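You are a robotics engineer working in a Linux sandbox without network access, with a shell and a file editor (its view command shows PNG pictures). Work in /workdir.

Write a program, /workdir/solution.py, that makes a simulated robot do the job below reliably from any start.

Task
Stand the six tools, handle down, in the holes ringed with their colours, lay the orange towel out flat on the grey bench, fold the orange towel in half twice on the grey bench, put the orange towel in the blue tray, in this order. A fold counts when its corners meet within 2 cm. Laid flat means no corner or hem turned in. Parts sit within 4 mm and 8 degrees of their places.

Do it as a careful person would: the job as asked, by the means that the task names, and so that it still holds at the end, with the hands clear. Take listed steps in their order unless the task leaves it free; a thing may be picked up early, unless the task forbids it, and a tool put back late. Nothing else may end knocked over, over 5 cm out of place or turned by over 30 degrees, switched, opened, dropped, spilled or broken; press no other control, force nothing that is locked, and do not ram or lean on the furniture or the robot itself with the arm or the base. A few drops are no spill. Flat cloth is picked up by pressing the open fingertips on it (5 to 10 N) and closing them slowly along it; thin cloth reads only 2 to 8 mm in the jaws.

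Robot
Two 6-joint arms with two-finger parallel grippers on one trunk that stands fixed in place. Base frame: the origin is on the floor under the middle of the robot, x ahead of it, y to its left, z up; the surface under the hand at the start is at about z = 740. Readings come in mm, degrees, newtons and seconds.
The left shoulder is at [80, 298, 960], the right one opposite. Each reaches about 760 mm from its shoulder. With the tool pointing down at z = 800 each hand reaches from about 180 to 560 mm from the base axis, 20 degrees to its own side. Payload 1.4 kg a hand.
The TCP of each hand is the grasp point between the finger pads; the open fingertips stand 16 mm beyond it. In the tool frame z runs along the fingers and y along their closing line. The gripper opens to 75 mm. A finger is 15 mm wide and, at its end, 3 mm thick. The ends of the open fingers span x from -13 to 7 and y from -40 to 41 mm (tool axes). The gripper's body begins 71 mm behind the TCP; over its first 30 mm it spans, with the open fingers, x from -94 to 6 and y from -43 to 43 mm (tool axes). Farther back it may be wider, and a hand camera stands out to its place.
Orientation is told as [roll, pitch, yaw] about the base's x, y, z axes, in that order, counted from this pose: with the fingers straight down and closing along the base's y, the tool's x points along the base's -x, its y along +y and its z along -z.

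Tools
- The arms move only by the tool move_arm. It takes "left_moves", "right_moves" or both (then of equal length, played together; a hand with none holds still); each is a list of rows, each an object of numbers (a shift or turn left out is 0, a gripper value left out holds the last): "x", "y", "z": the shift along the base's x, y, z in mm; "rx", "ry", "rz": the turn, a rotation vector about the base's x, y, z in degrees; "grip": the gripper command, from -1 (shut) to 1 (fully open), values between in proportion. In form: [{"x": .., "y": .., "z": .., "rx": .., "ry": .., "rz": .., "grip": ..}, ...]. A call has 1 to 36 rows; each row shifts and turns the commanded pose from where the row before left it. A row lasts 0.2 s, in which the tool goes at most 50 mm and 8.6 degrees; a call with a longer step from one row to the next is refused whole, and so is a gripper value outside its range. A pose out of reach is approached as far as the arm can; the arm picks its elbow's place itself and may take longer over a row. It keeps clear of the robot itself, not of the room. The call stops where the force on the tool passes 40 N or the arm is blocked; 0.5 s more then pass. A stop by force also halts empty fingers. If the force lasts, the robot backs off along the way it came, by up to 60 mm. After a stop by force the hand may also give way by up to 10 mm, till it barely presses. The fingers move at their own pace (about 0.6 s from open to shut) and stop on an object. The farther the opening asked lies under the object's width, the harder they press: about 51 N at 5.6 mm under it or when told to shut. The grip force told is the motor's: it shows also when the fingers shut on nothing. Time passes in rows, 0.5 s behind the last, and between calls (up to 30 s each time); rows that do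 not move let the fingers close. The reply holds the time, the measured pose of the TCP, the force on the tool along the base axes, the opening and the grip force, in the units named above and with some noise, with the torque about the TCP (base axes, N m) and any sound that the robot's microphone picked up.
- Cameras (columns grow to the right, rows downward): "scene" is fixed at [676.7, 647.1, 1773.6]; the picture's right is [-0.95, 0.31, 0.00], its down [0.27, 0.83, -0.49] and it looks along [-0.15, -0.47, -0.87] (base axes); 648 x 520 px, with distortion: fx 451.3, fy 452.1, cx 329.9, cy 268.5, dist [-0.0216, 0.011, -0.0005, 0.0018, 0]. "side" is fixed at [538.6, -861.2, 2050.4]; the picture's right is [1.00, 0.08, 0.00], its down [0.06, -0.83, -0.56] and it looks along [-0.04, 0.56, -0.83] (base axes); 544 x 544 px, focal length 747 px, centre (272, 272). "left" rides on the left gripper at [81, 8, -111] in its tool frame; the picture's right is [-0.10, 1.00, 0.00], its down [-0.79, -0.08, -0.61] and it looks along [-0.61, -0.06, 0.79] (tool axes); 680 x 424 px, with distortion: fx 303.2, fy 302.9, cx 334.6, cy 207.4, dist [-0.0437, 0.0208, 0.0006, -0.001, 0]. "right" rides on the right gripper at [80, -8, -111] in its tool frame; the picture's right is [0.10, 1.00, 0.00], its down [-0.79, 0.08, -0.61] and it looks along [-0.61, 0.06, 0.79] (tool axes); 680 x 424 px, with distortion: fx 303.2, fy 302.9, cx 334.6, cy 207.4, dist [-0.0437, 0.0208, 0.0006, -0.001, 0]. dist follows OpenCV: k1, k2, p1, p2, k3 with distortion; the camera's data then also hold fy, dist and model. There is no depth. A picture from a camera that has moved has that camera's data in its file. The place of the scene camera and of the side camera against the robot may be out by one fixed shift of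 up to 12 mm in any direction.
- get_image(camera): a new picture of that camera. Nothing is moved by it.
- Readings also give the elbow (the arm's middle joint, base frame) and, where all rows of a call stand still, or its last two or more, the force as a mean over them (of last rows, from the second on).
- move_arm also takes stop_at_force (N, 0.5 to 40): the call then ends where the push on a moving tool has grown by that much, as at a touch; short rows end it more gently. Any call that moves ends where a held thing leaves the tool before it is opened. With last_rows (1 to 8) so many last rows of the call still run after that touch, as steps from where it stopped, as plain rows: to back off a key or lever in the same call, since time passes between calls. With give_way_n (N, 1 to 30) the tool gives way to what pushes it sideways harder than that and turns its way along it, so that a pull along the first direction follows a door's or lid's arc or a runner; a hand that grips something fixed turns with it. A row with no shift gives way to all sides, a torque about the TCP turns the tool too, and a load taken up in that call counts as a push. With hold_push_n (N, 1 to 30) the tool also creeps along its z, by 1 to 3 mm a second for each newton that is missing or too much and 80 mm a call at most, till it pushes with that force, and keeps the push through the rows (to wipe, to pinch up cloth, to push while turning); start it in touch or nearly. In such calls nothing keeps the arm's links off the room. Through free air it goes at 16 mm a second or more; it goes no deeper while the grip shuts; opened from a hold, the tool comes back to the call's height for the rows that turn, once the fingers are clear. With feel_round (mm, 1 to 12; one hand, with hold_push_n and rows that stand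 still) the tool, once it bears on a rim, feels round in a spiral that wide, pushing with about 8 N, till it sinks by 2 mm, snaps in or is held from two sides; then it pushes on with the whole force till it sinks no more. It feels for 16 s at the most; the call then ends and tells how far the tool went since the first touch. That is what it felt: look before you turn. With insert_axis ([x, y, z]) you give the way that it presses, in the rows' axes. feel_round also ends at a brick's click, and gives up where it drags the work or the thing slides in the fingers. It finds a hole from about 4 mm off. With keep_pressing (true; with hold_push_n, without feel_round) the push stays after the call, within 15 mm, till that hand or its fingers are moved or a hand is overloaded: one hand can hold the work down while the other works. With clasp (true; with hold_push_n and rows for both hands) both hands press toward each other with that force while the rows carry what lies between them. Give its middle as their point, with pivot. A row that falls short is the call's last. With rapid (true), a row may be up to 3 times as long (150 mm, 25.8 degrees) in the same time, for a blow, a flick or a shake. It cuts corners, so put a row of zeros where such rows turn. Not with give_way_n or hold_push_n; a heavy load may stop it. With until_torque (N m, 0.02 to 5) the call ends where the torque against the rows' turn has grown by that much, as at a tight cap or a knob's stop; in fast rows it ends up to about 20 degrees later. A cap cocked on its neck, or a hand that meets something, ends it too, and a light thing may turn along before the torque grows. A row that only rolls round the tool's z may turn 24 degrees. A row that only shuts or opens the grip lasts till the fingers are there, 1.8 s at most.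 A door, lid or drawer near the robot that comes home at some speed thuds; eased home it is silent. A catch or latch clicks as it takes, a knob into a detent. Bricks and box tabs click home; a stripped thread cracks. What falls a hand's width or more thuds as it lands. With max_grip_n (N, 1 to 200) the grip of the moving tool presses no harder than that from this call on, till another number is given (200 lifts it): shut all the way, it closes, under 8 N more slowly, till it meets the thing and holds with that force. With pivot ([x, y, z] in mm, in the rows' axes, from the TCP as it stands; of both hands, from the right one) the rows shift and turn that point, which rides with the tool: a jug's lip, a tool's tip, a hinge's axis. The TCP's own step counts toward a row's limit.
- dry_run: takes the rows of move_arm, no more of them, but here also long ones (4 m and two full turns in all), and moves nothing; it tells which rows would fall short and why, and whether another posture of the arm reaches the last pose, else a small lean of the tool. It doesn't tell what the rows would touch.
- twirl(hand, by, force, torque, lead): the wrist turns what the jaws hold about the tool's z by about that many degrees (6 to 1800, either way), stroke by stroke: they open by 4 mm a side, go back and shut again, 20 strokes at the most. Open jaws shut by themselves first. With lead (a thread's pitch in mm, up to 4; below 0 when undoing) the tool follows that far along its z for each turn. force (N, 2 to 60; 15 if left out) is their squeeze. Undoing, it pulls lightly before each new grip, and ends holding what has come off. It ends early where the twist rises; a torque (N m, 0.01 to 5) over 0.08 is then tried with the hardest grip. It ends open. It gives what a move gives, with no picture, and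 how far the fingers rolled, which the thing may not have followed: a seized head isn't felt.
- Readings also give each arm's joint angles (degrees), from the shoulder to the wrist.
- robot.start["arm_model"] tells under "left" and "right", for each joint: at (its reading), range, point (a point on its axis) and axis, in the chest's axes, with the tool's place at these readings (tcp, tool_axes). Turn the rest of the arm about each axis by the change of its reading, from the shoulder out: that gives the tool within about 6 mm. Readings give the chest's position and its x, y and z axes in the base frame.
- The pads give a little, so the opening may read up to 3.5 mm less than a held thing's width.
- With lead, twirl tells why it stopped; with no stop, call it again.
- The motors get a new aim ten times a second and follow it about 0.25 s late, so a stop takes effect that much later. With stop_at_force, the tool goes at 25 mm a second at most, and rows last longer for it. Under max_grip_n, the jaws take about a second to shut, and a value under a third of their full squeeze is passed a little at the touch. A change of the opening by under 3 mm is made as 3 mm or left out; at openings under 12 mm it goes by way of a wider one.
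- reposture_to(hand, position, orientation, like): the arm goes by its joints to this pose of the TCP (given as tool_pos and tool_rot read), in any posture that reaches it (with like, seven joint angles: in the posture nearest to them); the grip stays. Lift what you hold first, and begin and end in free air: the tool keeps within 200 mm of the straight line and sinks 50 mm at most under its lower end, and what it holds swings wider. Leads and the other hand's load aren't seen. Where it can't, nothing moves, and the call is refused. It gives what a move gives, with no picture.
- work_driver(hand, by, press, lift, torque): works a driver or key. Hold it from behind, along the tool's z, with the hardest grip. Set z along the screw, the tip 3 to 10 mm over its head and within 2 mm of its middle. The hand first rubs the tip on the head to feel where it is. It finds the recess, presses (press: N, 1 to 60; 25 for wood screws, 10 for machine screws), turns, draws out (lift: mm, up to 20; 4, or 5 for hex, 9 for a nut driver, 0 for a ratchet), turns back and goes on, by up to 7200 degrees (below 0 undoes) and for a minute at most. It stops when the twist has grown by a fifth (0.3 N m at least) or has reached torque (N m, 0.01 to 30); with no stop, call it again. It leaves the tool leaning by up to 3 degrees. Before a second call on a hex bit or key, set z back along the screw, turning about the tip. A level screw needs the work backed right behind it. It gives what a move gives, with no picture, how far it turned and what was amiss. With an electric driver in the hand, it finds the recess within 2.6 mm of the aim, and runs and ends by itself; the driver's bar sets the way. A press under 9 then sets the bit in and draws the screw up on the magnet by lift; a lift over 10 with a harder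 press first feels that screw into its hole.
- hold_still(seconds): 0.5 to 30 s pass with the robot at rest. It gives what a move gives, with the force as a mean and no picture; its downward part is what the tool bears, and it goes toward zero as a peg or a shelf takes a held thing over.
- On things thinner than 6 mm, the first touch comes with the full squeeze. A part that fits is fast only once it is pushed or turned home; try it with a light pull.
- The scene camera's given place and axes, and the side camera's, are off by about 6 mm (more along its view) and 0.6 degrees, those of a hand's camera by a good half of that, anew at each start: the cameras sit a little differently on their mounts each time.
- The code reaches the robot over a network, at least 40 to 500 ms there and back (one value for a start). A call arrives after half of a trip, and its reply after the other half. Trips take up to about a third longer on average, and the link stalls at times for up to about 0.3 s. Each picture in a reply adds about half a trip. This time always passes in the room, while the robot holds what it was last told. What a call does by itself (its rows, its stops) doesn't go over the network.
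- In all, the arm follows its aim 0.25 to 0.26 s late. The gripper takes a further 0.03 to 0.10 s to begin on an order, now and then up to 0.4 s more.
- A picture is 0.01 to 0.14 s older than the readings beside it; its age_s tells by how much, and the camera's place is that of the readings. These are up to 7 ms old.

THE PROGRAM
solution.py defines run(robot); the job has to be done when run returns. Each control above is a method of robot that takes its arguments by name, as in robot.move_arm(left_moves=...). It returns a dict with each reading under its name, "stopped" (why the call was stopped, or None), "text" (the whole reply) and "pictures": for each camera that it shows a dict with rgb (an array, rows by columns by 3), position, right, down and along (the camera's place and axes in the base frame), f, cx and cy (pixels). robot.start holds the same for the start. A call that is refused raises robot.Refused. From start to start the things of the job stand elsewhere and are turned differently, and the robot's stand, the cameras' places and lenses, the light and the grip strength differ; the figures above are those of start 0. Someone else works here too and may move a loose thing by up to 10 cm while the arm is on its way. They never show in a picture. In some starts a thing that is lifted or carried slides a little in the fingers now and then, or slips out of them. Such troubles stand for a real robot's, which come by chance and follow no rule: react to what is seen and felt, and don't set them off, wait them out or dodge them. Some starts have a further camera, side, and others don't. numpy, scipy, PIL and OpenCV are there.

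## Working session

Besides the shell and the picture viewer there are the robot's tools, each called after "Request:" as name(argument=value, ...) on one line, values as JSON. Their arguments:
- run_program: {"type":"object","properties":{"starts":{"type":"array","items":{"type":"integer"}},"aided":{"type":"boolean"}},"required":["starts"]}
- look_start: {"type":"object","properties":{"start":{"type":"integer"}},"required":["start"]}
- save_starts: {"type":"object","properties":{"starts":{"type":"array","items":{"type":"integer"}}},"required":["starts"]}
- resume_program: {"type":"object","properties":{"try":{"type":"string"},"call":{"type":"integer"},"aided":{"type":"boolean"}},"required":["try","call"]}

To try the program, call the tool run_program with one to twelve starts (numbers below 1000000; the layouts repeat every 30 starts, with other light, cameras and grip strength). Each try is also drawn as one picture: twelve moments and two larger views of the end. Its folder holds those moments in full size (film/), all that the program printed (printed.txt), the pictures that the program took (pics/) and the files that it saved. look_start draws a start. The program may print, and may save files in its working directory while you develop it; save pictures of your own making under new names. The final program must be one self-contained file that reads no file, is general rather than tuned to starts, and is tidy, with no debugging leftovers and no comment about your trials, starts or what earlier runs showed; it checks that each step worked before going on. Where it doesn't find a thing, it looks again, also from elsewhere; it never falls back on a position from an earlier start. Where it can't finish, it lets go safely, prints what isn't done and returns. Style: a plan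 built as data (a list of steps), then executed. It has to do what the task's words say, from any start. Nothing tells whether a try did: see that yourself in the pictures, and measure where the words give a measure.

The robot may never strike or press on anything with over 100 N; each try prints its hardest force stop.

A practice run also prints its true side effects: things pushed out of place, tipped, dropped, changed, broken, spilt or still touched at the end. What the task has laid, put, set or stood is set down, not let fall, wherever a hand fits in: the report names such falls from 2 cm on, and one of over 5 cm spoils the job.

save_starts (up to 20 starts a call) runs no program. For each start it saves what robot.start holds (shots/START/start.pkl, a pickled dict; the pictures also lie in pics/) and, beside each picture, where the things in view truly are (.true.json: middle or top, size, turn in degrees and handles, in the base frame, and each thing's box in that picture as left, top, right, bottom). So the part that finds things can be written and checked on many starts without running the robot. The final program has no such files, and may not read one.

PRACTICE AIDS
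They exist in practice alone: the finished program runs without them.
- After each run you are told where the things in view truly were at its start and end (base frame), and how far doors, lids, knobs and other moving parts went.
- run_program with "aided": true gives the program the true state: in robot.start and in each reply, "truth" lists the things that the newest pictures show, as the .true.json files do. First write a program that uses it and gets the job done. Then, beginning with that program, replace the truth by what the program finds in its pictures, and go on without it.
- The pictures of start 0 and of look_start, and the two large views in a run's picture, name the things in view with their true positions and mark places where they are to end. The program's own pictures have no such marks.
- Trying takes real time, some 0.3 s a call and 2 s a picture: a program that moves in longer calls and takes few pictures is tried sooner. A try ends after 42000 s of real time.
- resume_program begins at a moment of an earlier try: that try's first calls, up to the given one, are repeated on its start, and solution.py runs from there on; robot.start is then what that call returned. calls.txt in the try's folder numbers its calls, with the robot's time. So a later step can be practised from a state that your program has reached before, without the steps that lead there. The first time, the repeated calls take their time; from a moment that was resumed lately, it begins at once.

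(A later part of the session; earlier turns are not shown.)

```bash
cd /workdir/dev; wc -l src/*.py devlib.py t*.py; cat src/10_geometry.py src/40_arms.py
```

```text
   149 src/10_geometry.py
   118 src/20_views.py
   206 src/30_board.py
   255 src/40_arms.py
   285 src/50_survey.py
   361 src/60_tools.py
    94 src/65_reach.py
   250 src/68_finding.py
   132 src/70_cloth.py
    99 src/72_tray.py
   186 src/74_flatten.py
   194 src/76_fold.py
    49 src/90_plan.py
   104 devlib.py
    38 t1.py
    18 t2.py
    33 t3.py
    20 t4.py
    21 t5.py
    12 t6.py
    16 t7.py
    27 t8.py
    31 top.py
  2698 total
from collections import namedtuple
from functools import lru_cache, partial

import cv2
import numpy as np
from scipy.ndimage import gaussian_filter1d
from scipy.optimize import least_squares, linear_sum_assignment
from scipy.spatial.distance import cdist
from scipy.spatial.transform import Rotation

# Lengths are in mm and angles in degrees.

BENCH = 740.0
UP = np.array([0.0, 0.0, 1.0])


class Failure(Exception):
    """A step could not be done."""


# ---------------------------------------------------------------- geometry

def unit(v):
    v = np.asarray(v, float)
    return v / (np.linalg.norm(v, axis=-1, keepdims=True) + 1e-12)


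def length(v):
    return np.linalg.norm(v, axis=-1)


def turn(vector):
    return cv2.Rodrigues(np.radians(np.asarray(vector, float)))[0]


def turn_of(R):
    return Rotation.from_matrix(R).as_rotvec(degrees=True)


def rx(a):
    return turn([a, 0, 0])


def ry(a):
    return turn([0, a, 0])


def rz(a):
    return turn([0, 0, a])


def heading(v):
    return np.degrees(np.arctan2(v[1], v[0]))


def along(a):
    return np.array([np.cos(np.radians(a)), np.sin(np.radians(a)), 0.0])


def wrap(a, period=360.0):
    return (a + period / 2) % period - period / 2


def at_height(p, z):
    return np.array([p[0], p[1], z], float)


def hand_axes(yaw, lean=0.0, roll=0.0):
    """Tool axes with the fingers down, leaning toward the heading yaw and rolled to its left."""
    return rz(yaw) @ rx(roll) @ ry(180 - lean)


def nudged(pose, x):
    """A pose shifted by x[:3] and turned about its own origin by x[3:6]."""
    return pose[0] + x[:3], turn(x[3:6]) @ pose[1]


def chain(a, b):
    """The pose b, given in the frame a, as seen from outside that frame."""
    return a[0] + a[1] @ b[0], a[1] @ b[1]


def undo(pose):
    return -pose[1].T @ pose[0], pose[1].T


def raised(pose, height):
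    return pose[0] + height * UP, pose[1]


def swing_onto(a, b):
    """The least turn that takes the direction a to b."""
    return turn(unit(np.cross(a, b)) * np.degrees(np.arctan2(length(np.cross(a, b)), np.dot(a, b))))


# ---------------------------------------------------------------- arm kinematics
# Joints, counted alike on both sides: swing, shoulder, elbow, wrist pitch, wrist yaw, wrist roll.

SIDES = {'left': 1, 'right': -1}
UPPER_ARM, FOREARM, WRIST_LINK, SHOULDER_OUT, ELBOW_BEND = 264.0, 252.2, 74.0, 20.0, 13.76
WRIST_TO_TCP = np.array([43.97, 0.0, 166.3])


def arm_base(side):
    return np.array([60.0, 300.0 * side, 960.0])


def arm_chain(side, q):
    """Shoulder, elbow, wrist pitch joint, wrist centre, and the tool's axes."""
    pitch = q[1] + q[2] + q[3]
    a = np.radians([90, q[1], q[1] + q[2] - ELBOW_BEND, pitch])
    links = np.array([SHOULDER_OUT, UPPER_ARM, FOREARM, WRIST_LINK])
    points = arm_base(side) + np.outer(np.cumsum(links * np.sin(a)), along(q[0])) + np.outer(np.cumsum(links * np.cos(a)), UP)
    return points, rz(q[0]) @ ry(pitch) @ rx(q[4]) @ rz(q[5])


def forward(side, q):
    points, R = arm_chain(side, q)
    return points[3] + R @ WRIST_TO_TCP, R


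def inverse(side, p, R):
    w = p - R @ WRIST_TO_TCP - arm_base(side)
    swing = heading(w)
    M = rz(-swing) @ R
    pitch = np.degrees(np.arctan2(M[0, 2], M[2, 2])) % 360
    yaw = np.degrees(np.arcsin(np.clip(-M[1, 2], -1, 1)))
    roll = np.degrees(np.arctan2(M[1, 0], M[1, 1]))
    out = np.hypot(w[0], w[1]) - SHOULDER_OUT - WRIST_LINK * np.sin(np.radians(pitch))
    up = w[2] - WRIST_LINK * np.cos(np.radians(pitch))
    bend = np.arccos(np.clip((out ** 2 + up ** 2 - UPPER_ARM ** 2 - FOREARM ** 2) / (2 * UPPER_ARM * FOREARM), -1, 1))
    shoulder = np.degrees(np.arctan2(out, up) - np.arctan2(FOREARM * np.sin(bend), UPPER_ARM + FOREARM * np.cos(bend)))
    elbow = np.degrees(bend) + ELBOW_BEND
    return np.array([swing, shoulder, elbow, pitch - shoulder - elbow, yaw, roll])


def slack(q):
    """Degrees left to the nearest joint limit, or to a nearly stretched elbow."""
    return min(q[1] + 60, 112 - q[1], q[2] - 24, 170 - q[2], 88 - abs(q[3]), 88 - abs(q[4]), 118 - abs(q[5]))


def jacobian(side, q):
    """Shift (mm) and turn (degrees) of the tool for one degree at each joint."""
    points, R = arm_chain(side, q)
    tcp = points[3] + R @ WRIST_TO_TCP
    across = along(q[0] + 90)
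    axes = np.array([UP, across, across, across, R @ rz(-q[5])[:, 0], R[:, 2]])
    pivots = np.array([arm_base(side), *points, points[3]])
    return np.vstack([np.radians(np.cross(axes, tcp - pivots)).T, axes.T])


# ---------------------------------------------------------------- arms

FULL_OPENING = 75.0
FINGERTIPS = np.array([[5.8, -39.0, 13.5], [5.8, 39.0, 13.5]])
# How far the command must lead each joint before it moves, upward and downward in angle.
FRICTION = np.array([[0.3, 1.5, 0.85, 1.3, 1.1, 0.85], [-0.3, -1.45, -1.35, -1.3, -1.1, -0.85]])
GEAR_PLAY = np.array([0.25, 0.0, 0.0, 0.0, 0.1, 0.1])
STIFFNESS = np.array([80.0, 80.0, 80.0, 10.0, 10.0, 10.0])  # N m for one radian
WRIST_LEAD = np.array([0.0, 0.0, 0.0, 0.6, 0.6, 0.6])  # rows by which the slow wrist is led
# Spread of an arm's errors: six joint offsets, the camera's shift and turn, the wrist's sag.
ARM_ERROR_SPREAD = np.array([1.0, 1.0, 1.2, 2.0, 2.0, 2.0, 3.5, 3.5, 3.5, 0.35, 0.35, 0.35, 0.4])

# Cuts through a finger: tool z, the x of its slanting edge, its thickness.
FINGER_CUTS = ((16, -7, 3), (-10, -29, 9), (-32, -49, 15), (-42, -65, 19), (-55, -95, 24), (-70, -97, 27))


def box_corners(low, high):
    return np.array([[x, y, z] for x in (low[0], high[0]) for y in (low[1], high[1]) for z in (low[2], high[2])], float)


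def gripper_parts(opening):
    """Convex parts of the hand, each by its corners in the tool's frame."""
    parts = [box_corners((-94, -43, -101), (6, 43, -71)), box_corners((-80, -35, -200), (-8, 35, -101)), box_corners((72, -20, -134), (96, 20, -109))]
    for side in (-1, 1):
        cuts = [[(x, side * (opening / 2 + y), z) for x in (7, edge) for y in (0, thickness)] for z, edge, thickness in FINGER_CUTS]
        parts += [np.array(a + b, float) for a, b in zip(cuts, cuts[1:])]
    return parts


@lru_cache(maxsize=None)
def gripper_points(opening, count=5):
    """Points all over the hand, in the tool's frame."""
    pairs = [(a, b) for part in gripper_parts(opening) for k, a in enumerate(part) for b in part[k + 1:]]
    return np.unique(np.round([a + s * (b - a) for a, b in pairs for s in np.linspace(0, 1, count)]), axis=0)


def body_of(side, pose, opening):
    """Centres and radii of balls that cover the hand and its arm."""
    q = inverse(side, *pose)
    (shoulder, elbow, pitch, wrist), _ = arm_chain(side, q)
    crook = elbow + rz(q[0]) @ ry(q[1] + q[2]) @ [-60, 0, 0]
    motor = wrist + rz(q[0]) @ ry(q[1:4].sum()) @ [-66, 0, 0]
    links = [(shoulder + elbow) / 2, elbow, *np.linspace(crook, pitch, 5), wrist, motor]
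    hand = pose[0] + gripper_points(5 * round(opening / 5), 3) @ pose[1].T
    return np.vstack([links, hand]), np.append([35, 45, 40, 36, 36, 38, 50, 42, 46], np.zeros(len(hand)))


class Arm:
    """One arm: what it reads, what it was told, and its calibration."""

    def __init__(self, name, start):
        self.name, self.side = name, SIDES[name]
        self.errors = np.zeros(len(ARM_ERROR_SPREAD))
        self.q, self.way = None, np.zeros(6)
        self.adrift = False  # whether the robot has changed its command
        self.read(start)
        self.aim = self.q.copy()
        p, R = forward(self.side, self.q)
        C, axes = camera_pose(start['pictures'][name])
        self.given_mount = R.T @ (C - p), R.T @ axes

    def read(self, reply):
        R = Rotation.from_euler('xyz', reply[self.name + '_tool_rot'], degrees=True).as_matrix() @ hand_axes(0)
        self.note(inverse(self.side, np.array(reply[self.name + '_tool_pos']), R))
        self.width, self.posture = reply[self.name + '_gripper_width'], list(reply[self.name + '_joint angles'])
        self.force = np.array(reply.get(self.name + '_mean force', reply[self.name + '_ft_force']))

    def read_picture(self, picture):
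        C, axes = camera_pose(picture)
        R = axes @ self.given_mount[1].T
        self.note(inverse(self.side, C - R @ self.given_mount[0], R))

    def note(self, q):
        if self.q is not None:
            self.way = np.clip(self.way + (q - self.q) / np.maximum(GEAR_PLAY, 0.2), -1, 1)
        self.q = q

    def true_joints(self, q, way=0.0, errors=None):
        errors = self.errors if errors is None else errors
        reach = UPPER_ARM * np.sin(np.radians(q[1])) + FOREARM * np.sin(np.radians(q[1] + q[2] - ELBOW_BEND))
        sag = np.array([0, 0.0013 * (reach - 300), 0, (0.9 + errors[12]) * np.sin(np.radians(q[1:4].sum())), 0, 0])
        return q + errors[:6] + sag - GEAR_PLAY * way

    def joints_for(self, pose):
        q = inverse(self.side, *pose)
        return 2 * q - self.true_joints(q)

    def slack(self, pose):
        q = self.joints_for(pose)
        return slack(q) if q[2] > ELBOW_BEND + 3 else q[2] - 24 - length(forward(self.side, self.true_joints(q))[0] - pose[0]) / 3

    @property
    def pose(self):
        return forward(self.side, self.true_joints(self.q, self.way))

    def mount(self, errors=None):
        return nudged(self.given_mount, (self.errors if errors is None else errors)[6:12])

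    def camera(self, pose=None, errors=None):
        (p, R), (C, axes) = pose or self.pose, self.mount(errors)
        return p + R @ C, R @ axes

    def tool_for(self, camera):
        C, axes = self.mount()
        R = camera[1] @ axes.T
        return camera[0] - R @ C, R

    def hide_gripper(self, view):
        """Marks the fingers and the gripper's body as not to be read in this hand's picture."""
        half = self.width / 2
        parts = [[(x, y, z) for x, z in ((9, -69), (-90, -69), (9, -90)) for y in (-60, 60)]]
        for s in (-1, 1):
            parts.append([(x, s * (half + y), z) for x, z, thick in ((8, 17, 4), (-5, 17, 4), (8, -8, 7), (-22, -8, 7)) for y in (-0.5, thick)])
            parts.append([(x, s * (half + y), z) for x, z, thick in ((8, -8, 7), (-22, -8, 7), (9, -50, 19), (9, -70, 21), (-72, -70, 21))
                          for y in (-0.5, thick)])
        for part in parts:
            hull = cv2.convexHull(np.round(view.project(part, self.mount())).astype(np.int32))
            cv2.fillConvexPoly(view.free, hull, 0)
        view.free = cv2.erode(view.free, np.ones((3, 3)))

    def lean_for(self, q, force):
        """How far the command must lie beyond the joints for the tool to push with this force."""
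        return np.degrees(np.degrees(jacobian(self.side, q)[:3].T @ force / 1000) / STIFFNESS)

    def aims(self, track):
        """Commands, one for each row, that take the joints along a track in spite of their friction."""
        where, lead, out = self.q.copy(), np.clip(self.aim - self.q, FRICTION[1], FRICTION[0]), []
        for k, q in enumerate(track):
            step = q - where
            moves = abs(step) > 0.12
            lead = np.where(moves, np.where(step > 0, FRICTION[0], FRICTION[1]), lead)
            where = np.where(moves, q, where)
            out.append(where + lead + WRIST_LEAD * (track[min(k + 1, len(track) - 1)] - q))
        return out


def pose_between(a, b, share):
    return a[0] + share * (b[0] - a[0]), turn(share * turn_of(b[1] @ a[1].T)) @ a[1]


class Rig:
    """Both arms and all cameras."""

    def __init__(self, robot):
        self.robot = robot
        self.arms = {name: Arm(name, robot.start) for name in SIDES}
        self.left, self.right = self.arms['left'], self.arms['right']
        self.fixed = {name: camera_pose(p) for name, p in robot.start['pictures'].items() if name not in SIDES}
        self.stopped = None

    def other(self, arm):
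        return self.right if arm is self.left else self.left

    def look(self, name):
        picture = self.robot.get_image(camera=name)['pictures'][name]
        if name in self.fixed:
            return View(name, picture, self.fixed[name])
        arm = self.arms[name]
        arm.read_picture(picture)
        view = View(name, picture, arm.camera())
        view.joints = arm.q, arm.way
        arm.hide_gripper(view)
        return view

    def play(self, aims, grips=None, rest=0, **options):
        """Sends joint commands, a list for each arm, as rows; grips lists an opening (mm) or None for each of them."""
        grips = grips or {}
        rows = {arm: [] for arm in aims}
        last = {arm: forward(arm.side, arm.aim) for arm in aims}
        for k in range(len(next(iter(aims.values())))):
            poses = {arm: forward(arm.side, aims[arm][k]) for arm in aims}
            steps = {arm: np.append(poses[arm][0] - last[arm][0], turn_of(poses[arm][1] @ last[arm][1].T)) for arm in aims}
            parts = 1 + int(max(max(length(s[:3]) / 49, length(s[3:]) / 8.5) for s in steps.values()) / (3 if options.get('rapid') else 1))
            for arm in aims:
                row = dict(zip(('x', 'y', 'z', 'rx', 'ry', 'rz'), (steps[arm] / parts).tolist()))
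                if arm in grips and grips[arm][k] is not None:
                    row['grip'] = float(np.clip(2 * grips[arm][k] / FULL_OPENING - 1, -1, 1))
                rows[arm] += [row] * parts
            last = poses
        count = len(next(iter(rows.values()))) + rest
        for first in range(0, count, 36):
            reply = self.robot.move_arm(**{arm.name + '_moves': (rows[arm] + [{}] * rest)[first:first + 36] for arm in aims}, **options)
            self.take(reply)
            if self.stopped:
                break
        for arm in aims:
            arm.aim = arm.q.copy() if self.stopped else aims[arm][-1]
        return not self.stopped

    def take(self, reply):
        self.stopped = reply['stopped']
        for arm in self.arms.values():
            arm.read(reply)
            arm.adrift |= any(key.startswith(arm.name + ' hand out of reach') and reply[key] for key in reply)

    def restate(self, arm):
        """Rows only tell changes; this gives an arm's command anew as a whole."""
        p, R = forward(arm.side, arm.aim)
        angles = Rotation.from_matrix(R @ hand_axes(0).T).as_euler('xyz', degrees=True)
        try:
            self.take(self.robot.reposture_to(hand=arm.name, position=p.tolist(), orientation=angles.tolist(), like=arm.posture))
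            arm.adrift = False
        except self.robot.Refused as refusal:
            LOG('TROUBLE refused', refusal)

    def tracks(self, paths, speed, straight=True):
        """Joint tracks, row by row, through the waypoints of each arm; all arms pass their waypoints together, with no speed given one in each row."""
        poses = {arm: [arm.pose, *path] for arm, path in paths.items()}
        joints = {arm: np.array([arm.joints_for(pose) for pose in poses[arm]]) for arm in paths}
        rows = np.max([[1 + int(max(length(b[0] - a[0]) / (0.2 * speed), length(turn_of(b[1] @ a[1].T)) / 6.5, abs(step).max() / 7)) if speed else 1
                        for a, b, step in zip(poses[arm], poses[arm][1:], np.diff(joints[arm], axis=0))] for arm in paths], axis=0)
        legs = [(k, (row + 1) / count) for k, count in enumerate(rows) for row in range(count)]
        return {arm: [arm.joints_for(pose_between(poses[arm][k], poses[arm][k + 1], s)) if straight else q[k] + s * (q[k + 1] - q[k]) for k, s in legs]
                for arm, q in joints.items()}

    def move(self, paths, speed=160.0, straight=True, openings=None, rest=1, push=None):
        """Moves the arms through their waypoints, setting the openings at the outset and pushing as told all along."""
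        aims, options = {}, {} if speed else {'rapid': True}
        for arm, track in self.tracks(paths, speed, straight).items():
            track = [np.clip(q, [-170, -80, 20, -86, -86, -116], [170, 115, 172, 86, 86, 116]) for q in track]
            aims[arm] = [a + (0 if push is None else arm.lean_for(q, push)) for a, q in zip(arm.aims(track), track)]
        grips = {arm: [opening] * len(aims[arm]) for arm, opening in (openings or {}).items()}
        return self.play(aims, grips, rest, **options)

    def grip(self, arms, openings, rest=0, **options):
        """Takes the fingers through a list of openings, one for each row, with the arms at rest."""
        return self.play({arm: [arm.aim] * len(openings) for arm in arms}, {arm: openings for arm in arms}, rest, **options)

    def settle(self, goals, tolerance=1.5, point=np.zeros(3), weights=(1, 1, 1), tries=5, swing=True):
        """Works the joints free of their friction until a point of each tool is at its goal; tells the largest miss."""
        for attempt in range(tries + 1):
            aims, worst = {}, 0.0
            for arm, goal in goals.items():
                p, R = arm.pose
                miss = np.append((goal[0] + goal[1] @ point - p - R @ point) * weights, turn_of(goal[1] @ R.T))
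                worst = max(worst, length(miss[:3]))
                if length(miss[:3]) < tolerance and length(miss[3:]) < 1.5 + tolerance / 2:
                    continue
                J = jacobian(arm.side, arm.q)
                J[:3] = (J[:3] + np.radians(np.cross(J[3:].T, R @ point)).T) * np.array(weights)[:, None]
                free, scale = np.array([swing] + [True] * 5), np.array([1, 1, 1, 0.6, 0.6, 0.6])
                for _ in range(2):
                    A = J * scale[:, None] * free
                    step = np.linalg.solve(A.T @ A + np.diag([0.6, 0.6, 0.6, 0.05, 0.05, 0.02]), A.T @ (miss * scale))
                    free = abs(step) > [0.12, 0.15, 0.15, 0.05, 0.05, 0.3]
                lead = arm.aim - arm.q
                needed = np.where(step > 0, FRICTION[0], FRICTION[1]) * 0.9
                needed = np.where(lead / needed > 0.75, lead, needed)
                aims[arm] = [arm.q + np.where(free, step + needed, 0.6 * lead)]
            if not aims or attempt == tries:
                break
            self.play(aims, rest=2)
        return worst
```

```bash
cd /workdir/dev; cat src/65_reach.py src/70_cloth.py
```

```text
# ---------------------------------------------------------------- choosing poses and ways that are clear

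ROOM_WANTED, SLACK_WANTED = 9.0, 7.0


def tips_at(point, R):
    """The pose in which the ends of the fingers are at this point, with their lowest corner at its height."""
    return point - 16 * R[:, 2] + 7 * abs(R[2, 0]) * UP, R


def tips_of(pose):
    return pose[0] - tips_at(np.zeros(3), pose[1])[0]


def yaw_of(R):
    """The heading that the hand has once it is set upright."""
    return wrap(heading((swing_onto(R[:, 2], -UP) @ R)[:, 1]) - 90)


def cheapest(scene, arm, options, opening, other, lifts=(0,), but=None):
    """The cost and pose of the best of the options (cost, pose); want of reach or room, at each of the lifts, adds to the cost."""
    best = (np.inf, None)
    for cost, pose in sorted(options, key=lambda option: option[0]):
        if cost >= best[0]:
            break
        cost += 10 * max(SLACK_WANTED - min(arm.slack(raised(pose, lift)) for lift in lifts), 0) ** 1.5 + 6 * max(abs(arm.joints_for(pose)[4]) - 55, 0)
        if cost < best[0]:
            cost += 6 * max(ROOM_WANTED - min(scene.room(arm, raised(pose, lift), opening, other, but) for lift in lifts), 0) ** 1.5
            best = min(best, (cost, pose), key=lambda b: b[0])
    return best


def free_pose(scene, arm, point, R, opening, other=None, last=None):
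    """The pose with the fingertips at the point that is turned least from R, and from the last one, yet in reach and clear."""
    out, options = heading(point - arm_base(arm.side)), []
    for lean in range(-16, 90, 8):
        for roll in (0, -15, 15, -30, 30):
            tilt = turn(roll * along(out)) @ turn(-lean * along(out + 90))
            for swerve in range(-90, 91, 15):
                axes = tilt @ rz(swerve) @ R
                change = 0 if last is None else np.degrees(np.arccos(np.clip((np.trace(axes @ last.T) - 1) / 2, -1, 1)))
                options.append((abs(swerve) + 0.5 * abs(lean) + 0.8 * abs(roll) + 0.3 * change, tips_at(point, axes)))
    cost, pose = cheapest(scene, arm, options, opening, other)
    if cost > 400:
        raise Failure('the %s hand has no room or reach there' % arm.name)
    return pose


def travel(scene, goals, openings=None, rest=3):
    """Takes hands to their goals by a way that is high and wide enough to be clear."""
    rig = scene.rig
    widths = {arm: max(arm.width, (openings or {}).get(arm, 0)) for arm in goals}
    best = (-np.inf, None)
    for height, apart in ((70, 0), (70, 50), (130, 0), (130, 60), (200, 0), (200, 100), (270, 0), (270, 140)):
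        paths = {}
        for arm, goal in goals.items():
            other = rig.other(arm)
            paths[arm] = []
            for pose, beside in ((arm.pose, other.pose), (goal, goals.get(other, other.pose))):
                tips = tips_of(pose)
                away = apart * along(heading(tips - tips_of(beside))) * (length(tips - tips_of(beside)) < 350)
                paths[arm].append(free_pose(scene, arm, at_height(tips + away, max(tips[2], BENCH + height)), pose[1], widths[arm]))
            paths[arm].append(goal)
        poses = {arm: [forward(arm.side, arm.true_joints(q)) for q in track] for arm, track in rig.tracks(paths, 160, straight=False).items()}
        rooms = [min(scene.room(arm, poses[arm][k], widths[arm], poses[rig.other(arm)][k] if len(goals) > 1 else rig.other(arm).pose) for arm in goals)
                 for k in range(len(next(iter(poses.values()))))]
        spare = min(rooms) - min(rooms[0], rooms[-1], 2 * ROOM_WANTED)
        best = max(best, (spare, paths), key=lambda b: b[0])
        if spare > -3:
            break
    LOG('   travel', height, apart, best[0], min(rooms))
    rig.move(best[1], straight=False, openings=openings, rest=rest)


def carry(scene, ways, speed=130.0, rest=1):
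    """Takes the fingertips straight through points, each with the axes that the hand should have there."""
    rig = scene.rig
    last = {arm: arm.pose for arm in rig.arms.values()}
    ways = {arm: [(tips_of(arm.pose), arm.pose[1])] + way for arm, way in ways.items()}
    paths = {arm: [] for arm in ways}
    for k in range(1, len(next(iter(ways.values())))):
        steps = 1 + bool(speed) * int(max(max(length(way[k][0] - way[k - 1][0]) / 110, length(turn_of(way[k][1] @ way[k - 1][1].T)) / 40) for way in ways.values()))
        for share in np.arange(1, steps + 1) / steps:
            before = dict(last)
            for checked in (False, True) if len(ways) > 1 else (True,):
                for arm, way in ways.items():
                    other = last[rig.other(arm)] if checked else None
                    last[arm] = free_pose(scene, arm, *pose_between(way[k - 1], way[k], share), arm.width, other, before[arm][1])
            for arm in ways:
                paths[arm].append(last[arm])
    LOG('   carry', {arm.name[0]: ' '.join('%d/%d/%d/%d' % (yaw_of(p[1]), np.degrees(np.arccos(np.clip(-p[1][2, 2], -1, 1))), arm.slack(p), scene.room(arm, p, arm.width, paths[rig.other(arm)][k] if len(paths) > 1 else None)) for k, p in enumerate(path)) for arm, path in paths.items()})
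    return rig.move(paths, speed, rest=rest)


# ---------------------------------------------------------------- handling cloth

TOWEL_LENGTH, TOWEL_WIDTH, LAYER = 400.0, 300.0, 6.0
# A tip is pinched along its middle line, with the outer finger on the bench beside it.
TIP_OPENING, TIP_DEPTH = 60.0, 47.0
SLIDE_OPENING = 14.0


def pinch(rig, grips, opening, force=4.0):
    """Presses the open fingertips on the cloth, closes them slowly along it, and checks that they hold some.

    grips gives each arm's pose in touch with the bench, and how far the hand is to shift while it closes."""
    poses = {arm: pose for arm, (pose, _) in grips.items()}
    rig.move({arm: [raised(pose, 24)] for arm, pose in poses.items()}, speed=110, openings=dict.fromkeys(grips, opening), rest=2)
    rig.settle({arm: raised(pose, 24) for arm, pose in poses.items()}, 1.6, 16 * UP, (1, 1, 0.3), tries=3)
    rig.move({arm: [raised(pose, 3)] for arm, pose in poses.items()}, speed=45, rest=1)
    LOG('  low', *[x for arm, pose in poses.items() for x in (tips_of(arm.pose) - tips_of(pose), arm.force)])
    for _ in range(3):
        widths = np.append(np.linspace(min(max(arm.width for arm in grips), opening), 13, 9), 0)
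        aims = {}
        for arm, ((p, R), shift) in grips.items():
            track = [arm.joints_for((p + UP + shift * (1 - w / opening), R)) for w in np.append(widths[0], widths)]
            aims[arm] = [a + arm.lean_for(q, -(force + 0.3 * (k % 2)) * UP) for k, (a, q) in enumerate(zip(arm.aims(track), track))]
        if rig.play(aims, dict.fromkeys(grips, [None, None, *widths[1:]]), rest=3):
            break
    LOG('  shut', *[x for arm, (pose, shift) in grips.items() for x in (tips_of(arm.pose) - tips_of(pose) - shift, arm.force, arm.width)], CORNERS())
    check_holding(grips)


def slide(scene, strokes, force):
    """Presses the fingertips on the cloth and slides them; strokes gives each hand's place on the cloth and its shift."""
    rig, poses = scene.rig, {}
    for arm, (point, shift) in strokes.items():
        farthest = max((point, point + shift), key=lambda p: length(p - arm_base(arm.side)))
        other = poses.get(rig.other(arm), None if len(strokes) > 1 else rig.other(arm).pose)
        R = free_pose(scene, arm, farthest, hand_axes(heading(point - arm_base(arm.side)) - 25 * arm.side), SLIDE_OPENING, other)[1]
        poses[arm] = tips_at(point, R)
    travel(scene, {arm: raised(pose, 30) for arm, pose in poses.items()}, dict.fromkeys(poses, SLIDE_OPENING), rest=2)
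    rig.settle({arm: raised(pose, 26) for arm, pose in poses.items()}, 2.0, 16 * UP, (1, 1, 0.3), tries=2)
    rig.move({arm: [raised(pose, 3)] for arm, pose in poses.items()}, speed=45, rest=0)
    rig.move({arm: [pose] for arm, pose in poses.items()}, speed=45, rest=2, push=-force * UP)
    LOG('  pressed', force, *[x for arm, pose in poses.items() for x in (tips_of(arm.pose) - tips_of(pose), arm.force)], CORNERS())
    rig.move({arm: [(at_height(arm.pose[0] + strokes[arm][1], pose[0][2]), pose[1])] for arm, pose in poses.items()}, speed=30, rest=3, push=-force * UP)
    LOG('  slid', *[x for arm, pose in poses.items() for x in (strokes[arm][1][:2], tips_of(arm.pose) - tips_of(pose), arm.force)], CORNERS())
    rig.move({arm: [raised(arm.pose, 45)] for arm in poses}, speed=80, rest=0)


def holds_cloth(arm):
    return 1.0 < arm.width < 40


def check_holding(arms):
    for arm in arms:
        if not holds_cloth(arm):
            raise Failure('the towel is not in the %s hand' % arm.name)


def carry_cloth(scene, ways, speed=130.0, rest=1):
    done = carry(scene, ways, speed, rest)
    check_holding(ways)
    if not done:
        raise Failure('the arms were stopped: %s' % scene.rig.stopped)


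def draw(scene, ways, speed=130.0, rest=1):
    """Takes held tips through points, each given against the workplace with the heading in which the cloth runs from the hand."""
    origin = at_height(scene.workplace, BENCH)
    carry_cloth(scene, {arm: [(origin + point, rz(inward) @ scene.holds[arm]) for point, inward in way] for arm, way in ways.items()}, speed, rest)


def let_go(scene, ways, opening):
    """Opens the hands while they take their first step, and moves them on; ways lists each hand's shifts from where it is."""
    rig = scene.rig
    poses = {arm: arm.pose for arm in ways}
    rig.move({arm: [(poses[arm][0] + way[0], poses[arm][1])] for arm, way in ways.items()}, speed=60, openings=dict.fromkeys(ways, opening), rest=3)
    carry(scene, {arm: [(tips_of(poses[arm]) + shift, poses[arm][1]) for shift in way[1:]] for arm, way in ways.items()}, speed=90, rest=0)


def tip_pose(scene, arm, tip):
    """The cost and pose for pinching a tip, best with the hand's front toward its own side of the cloth."""
    point = tip.point + (TIP_DEPTH - TIP_OPENING / 2) * along(tip.inward) + floor_under(scene, tip.point) * UP
    options = [(abs(wrap(swerve, 180)) + 30 * (swerve > 90) + 0.4 * abs(lean), tips_at(point, hand_axes(tip.inward + 90 * arm.side + swerve, lean)))
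               for swerve in (*range(-50, 51, 10), *range(130, 231, 10)) for lean in (0, 8, 16, 22, 28, 33, 38, 43, -8, -16)]
    return cheapest(scene, arm, options, TIP_OPENING, scene.rig.other(arm).pose, (0, 70))


def floor_under(scene, point):
    """The height above the bench of what lies under a point."""
    on_board = (abs(scene.board.to_local(point)[:2]) < BOARD_HALF).all()
    return BOARD_TOP if on_board else TRAY_FLOOR * (abs(scene.tray.to_local(point)[:2]) < TRAY_HALF).all()


def take_tip(scene, arm, tip):
    """Looks at a tip from close by, pinches it and lifts it a little; tells whether it was a clean corner."""
    def pose_for(tip):
        cost, pose = tip_pose(scene, arm, tip)
        if cost > 160:
            raise Failure('the %s hand cannot get at the towel' % arm.name)
        return pose

    for _ in range(3):
        travel(scene, {arm: raised(pose_for(tip), 70)}, {arm: TIP_OPENING}, rest=4)
        if tip.flaw == SHAPELESS:
            break
        view = look(scene, arm.name)
        DUMP('tip', [view])
        footprint, sought = towel_footprint([view]), tip
        tip = footprint.tip_near(sought.point, 35) or footprint.end_toward(sought.inward + 180, sought.point)
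        LOG('  tip', arm.name, *sought, 'seen', *tip, CORNERS())
        if length(tip.point - sought.point) < 40:
            break
    pose = pose_for(tip)
    if length(turn_of(pose[1] @ arm.pose[1].T)) > 25:
        travel(scene, {arm: raised(pose, 70)}, rest=0)
    pinch(scene.rig, {arm: (pose, 8 * along(tip.inward))}, TIP_OPENING)
    scene.holds[arm] = hand_axes(90 * arm.side + wrap(yaw_of(pose[1]) - tip.inward + 90, 180))
    carry_cloth(scene, {arm: [(tips_of(pose) + 45 * UP + 20 * along(tip.inward), pose[1])]}, rest=0)
    return tip.flaw < 0.3 and arm.width < 5.6


def put_down(scene, arms):
    """Lowers what these hands hold onto the free bench, and lets go."""
    ways, arms = {}, [arm for arm in arms if holds_cloth(arm)]
    for arm in arms:
        tips, both = tips_of(arm.pose), holds_cloth(scene.rig.other(arm))
        place = at_height(scene.workplace + [np.clip(tips[0] - scene.workplace[0], 40 if both else 150, 260), 135 * arm.side * both], BENCH + 30)
        ways[arm] = [(at_height(place, max(tips[2], BENCH + 90)), arm.pose[1]), (place, hand_axes(yaw_of(arm.pose[1])))]
    if arms:
        carry(scene, ways, speed=110)
        let_go(scene, dict.fromkeys(arms, [8 * UP, 110 * UP]), 45)
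```

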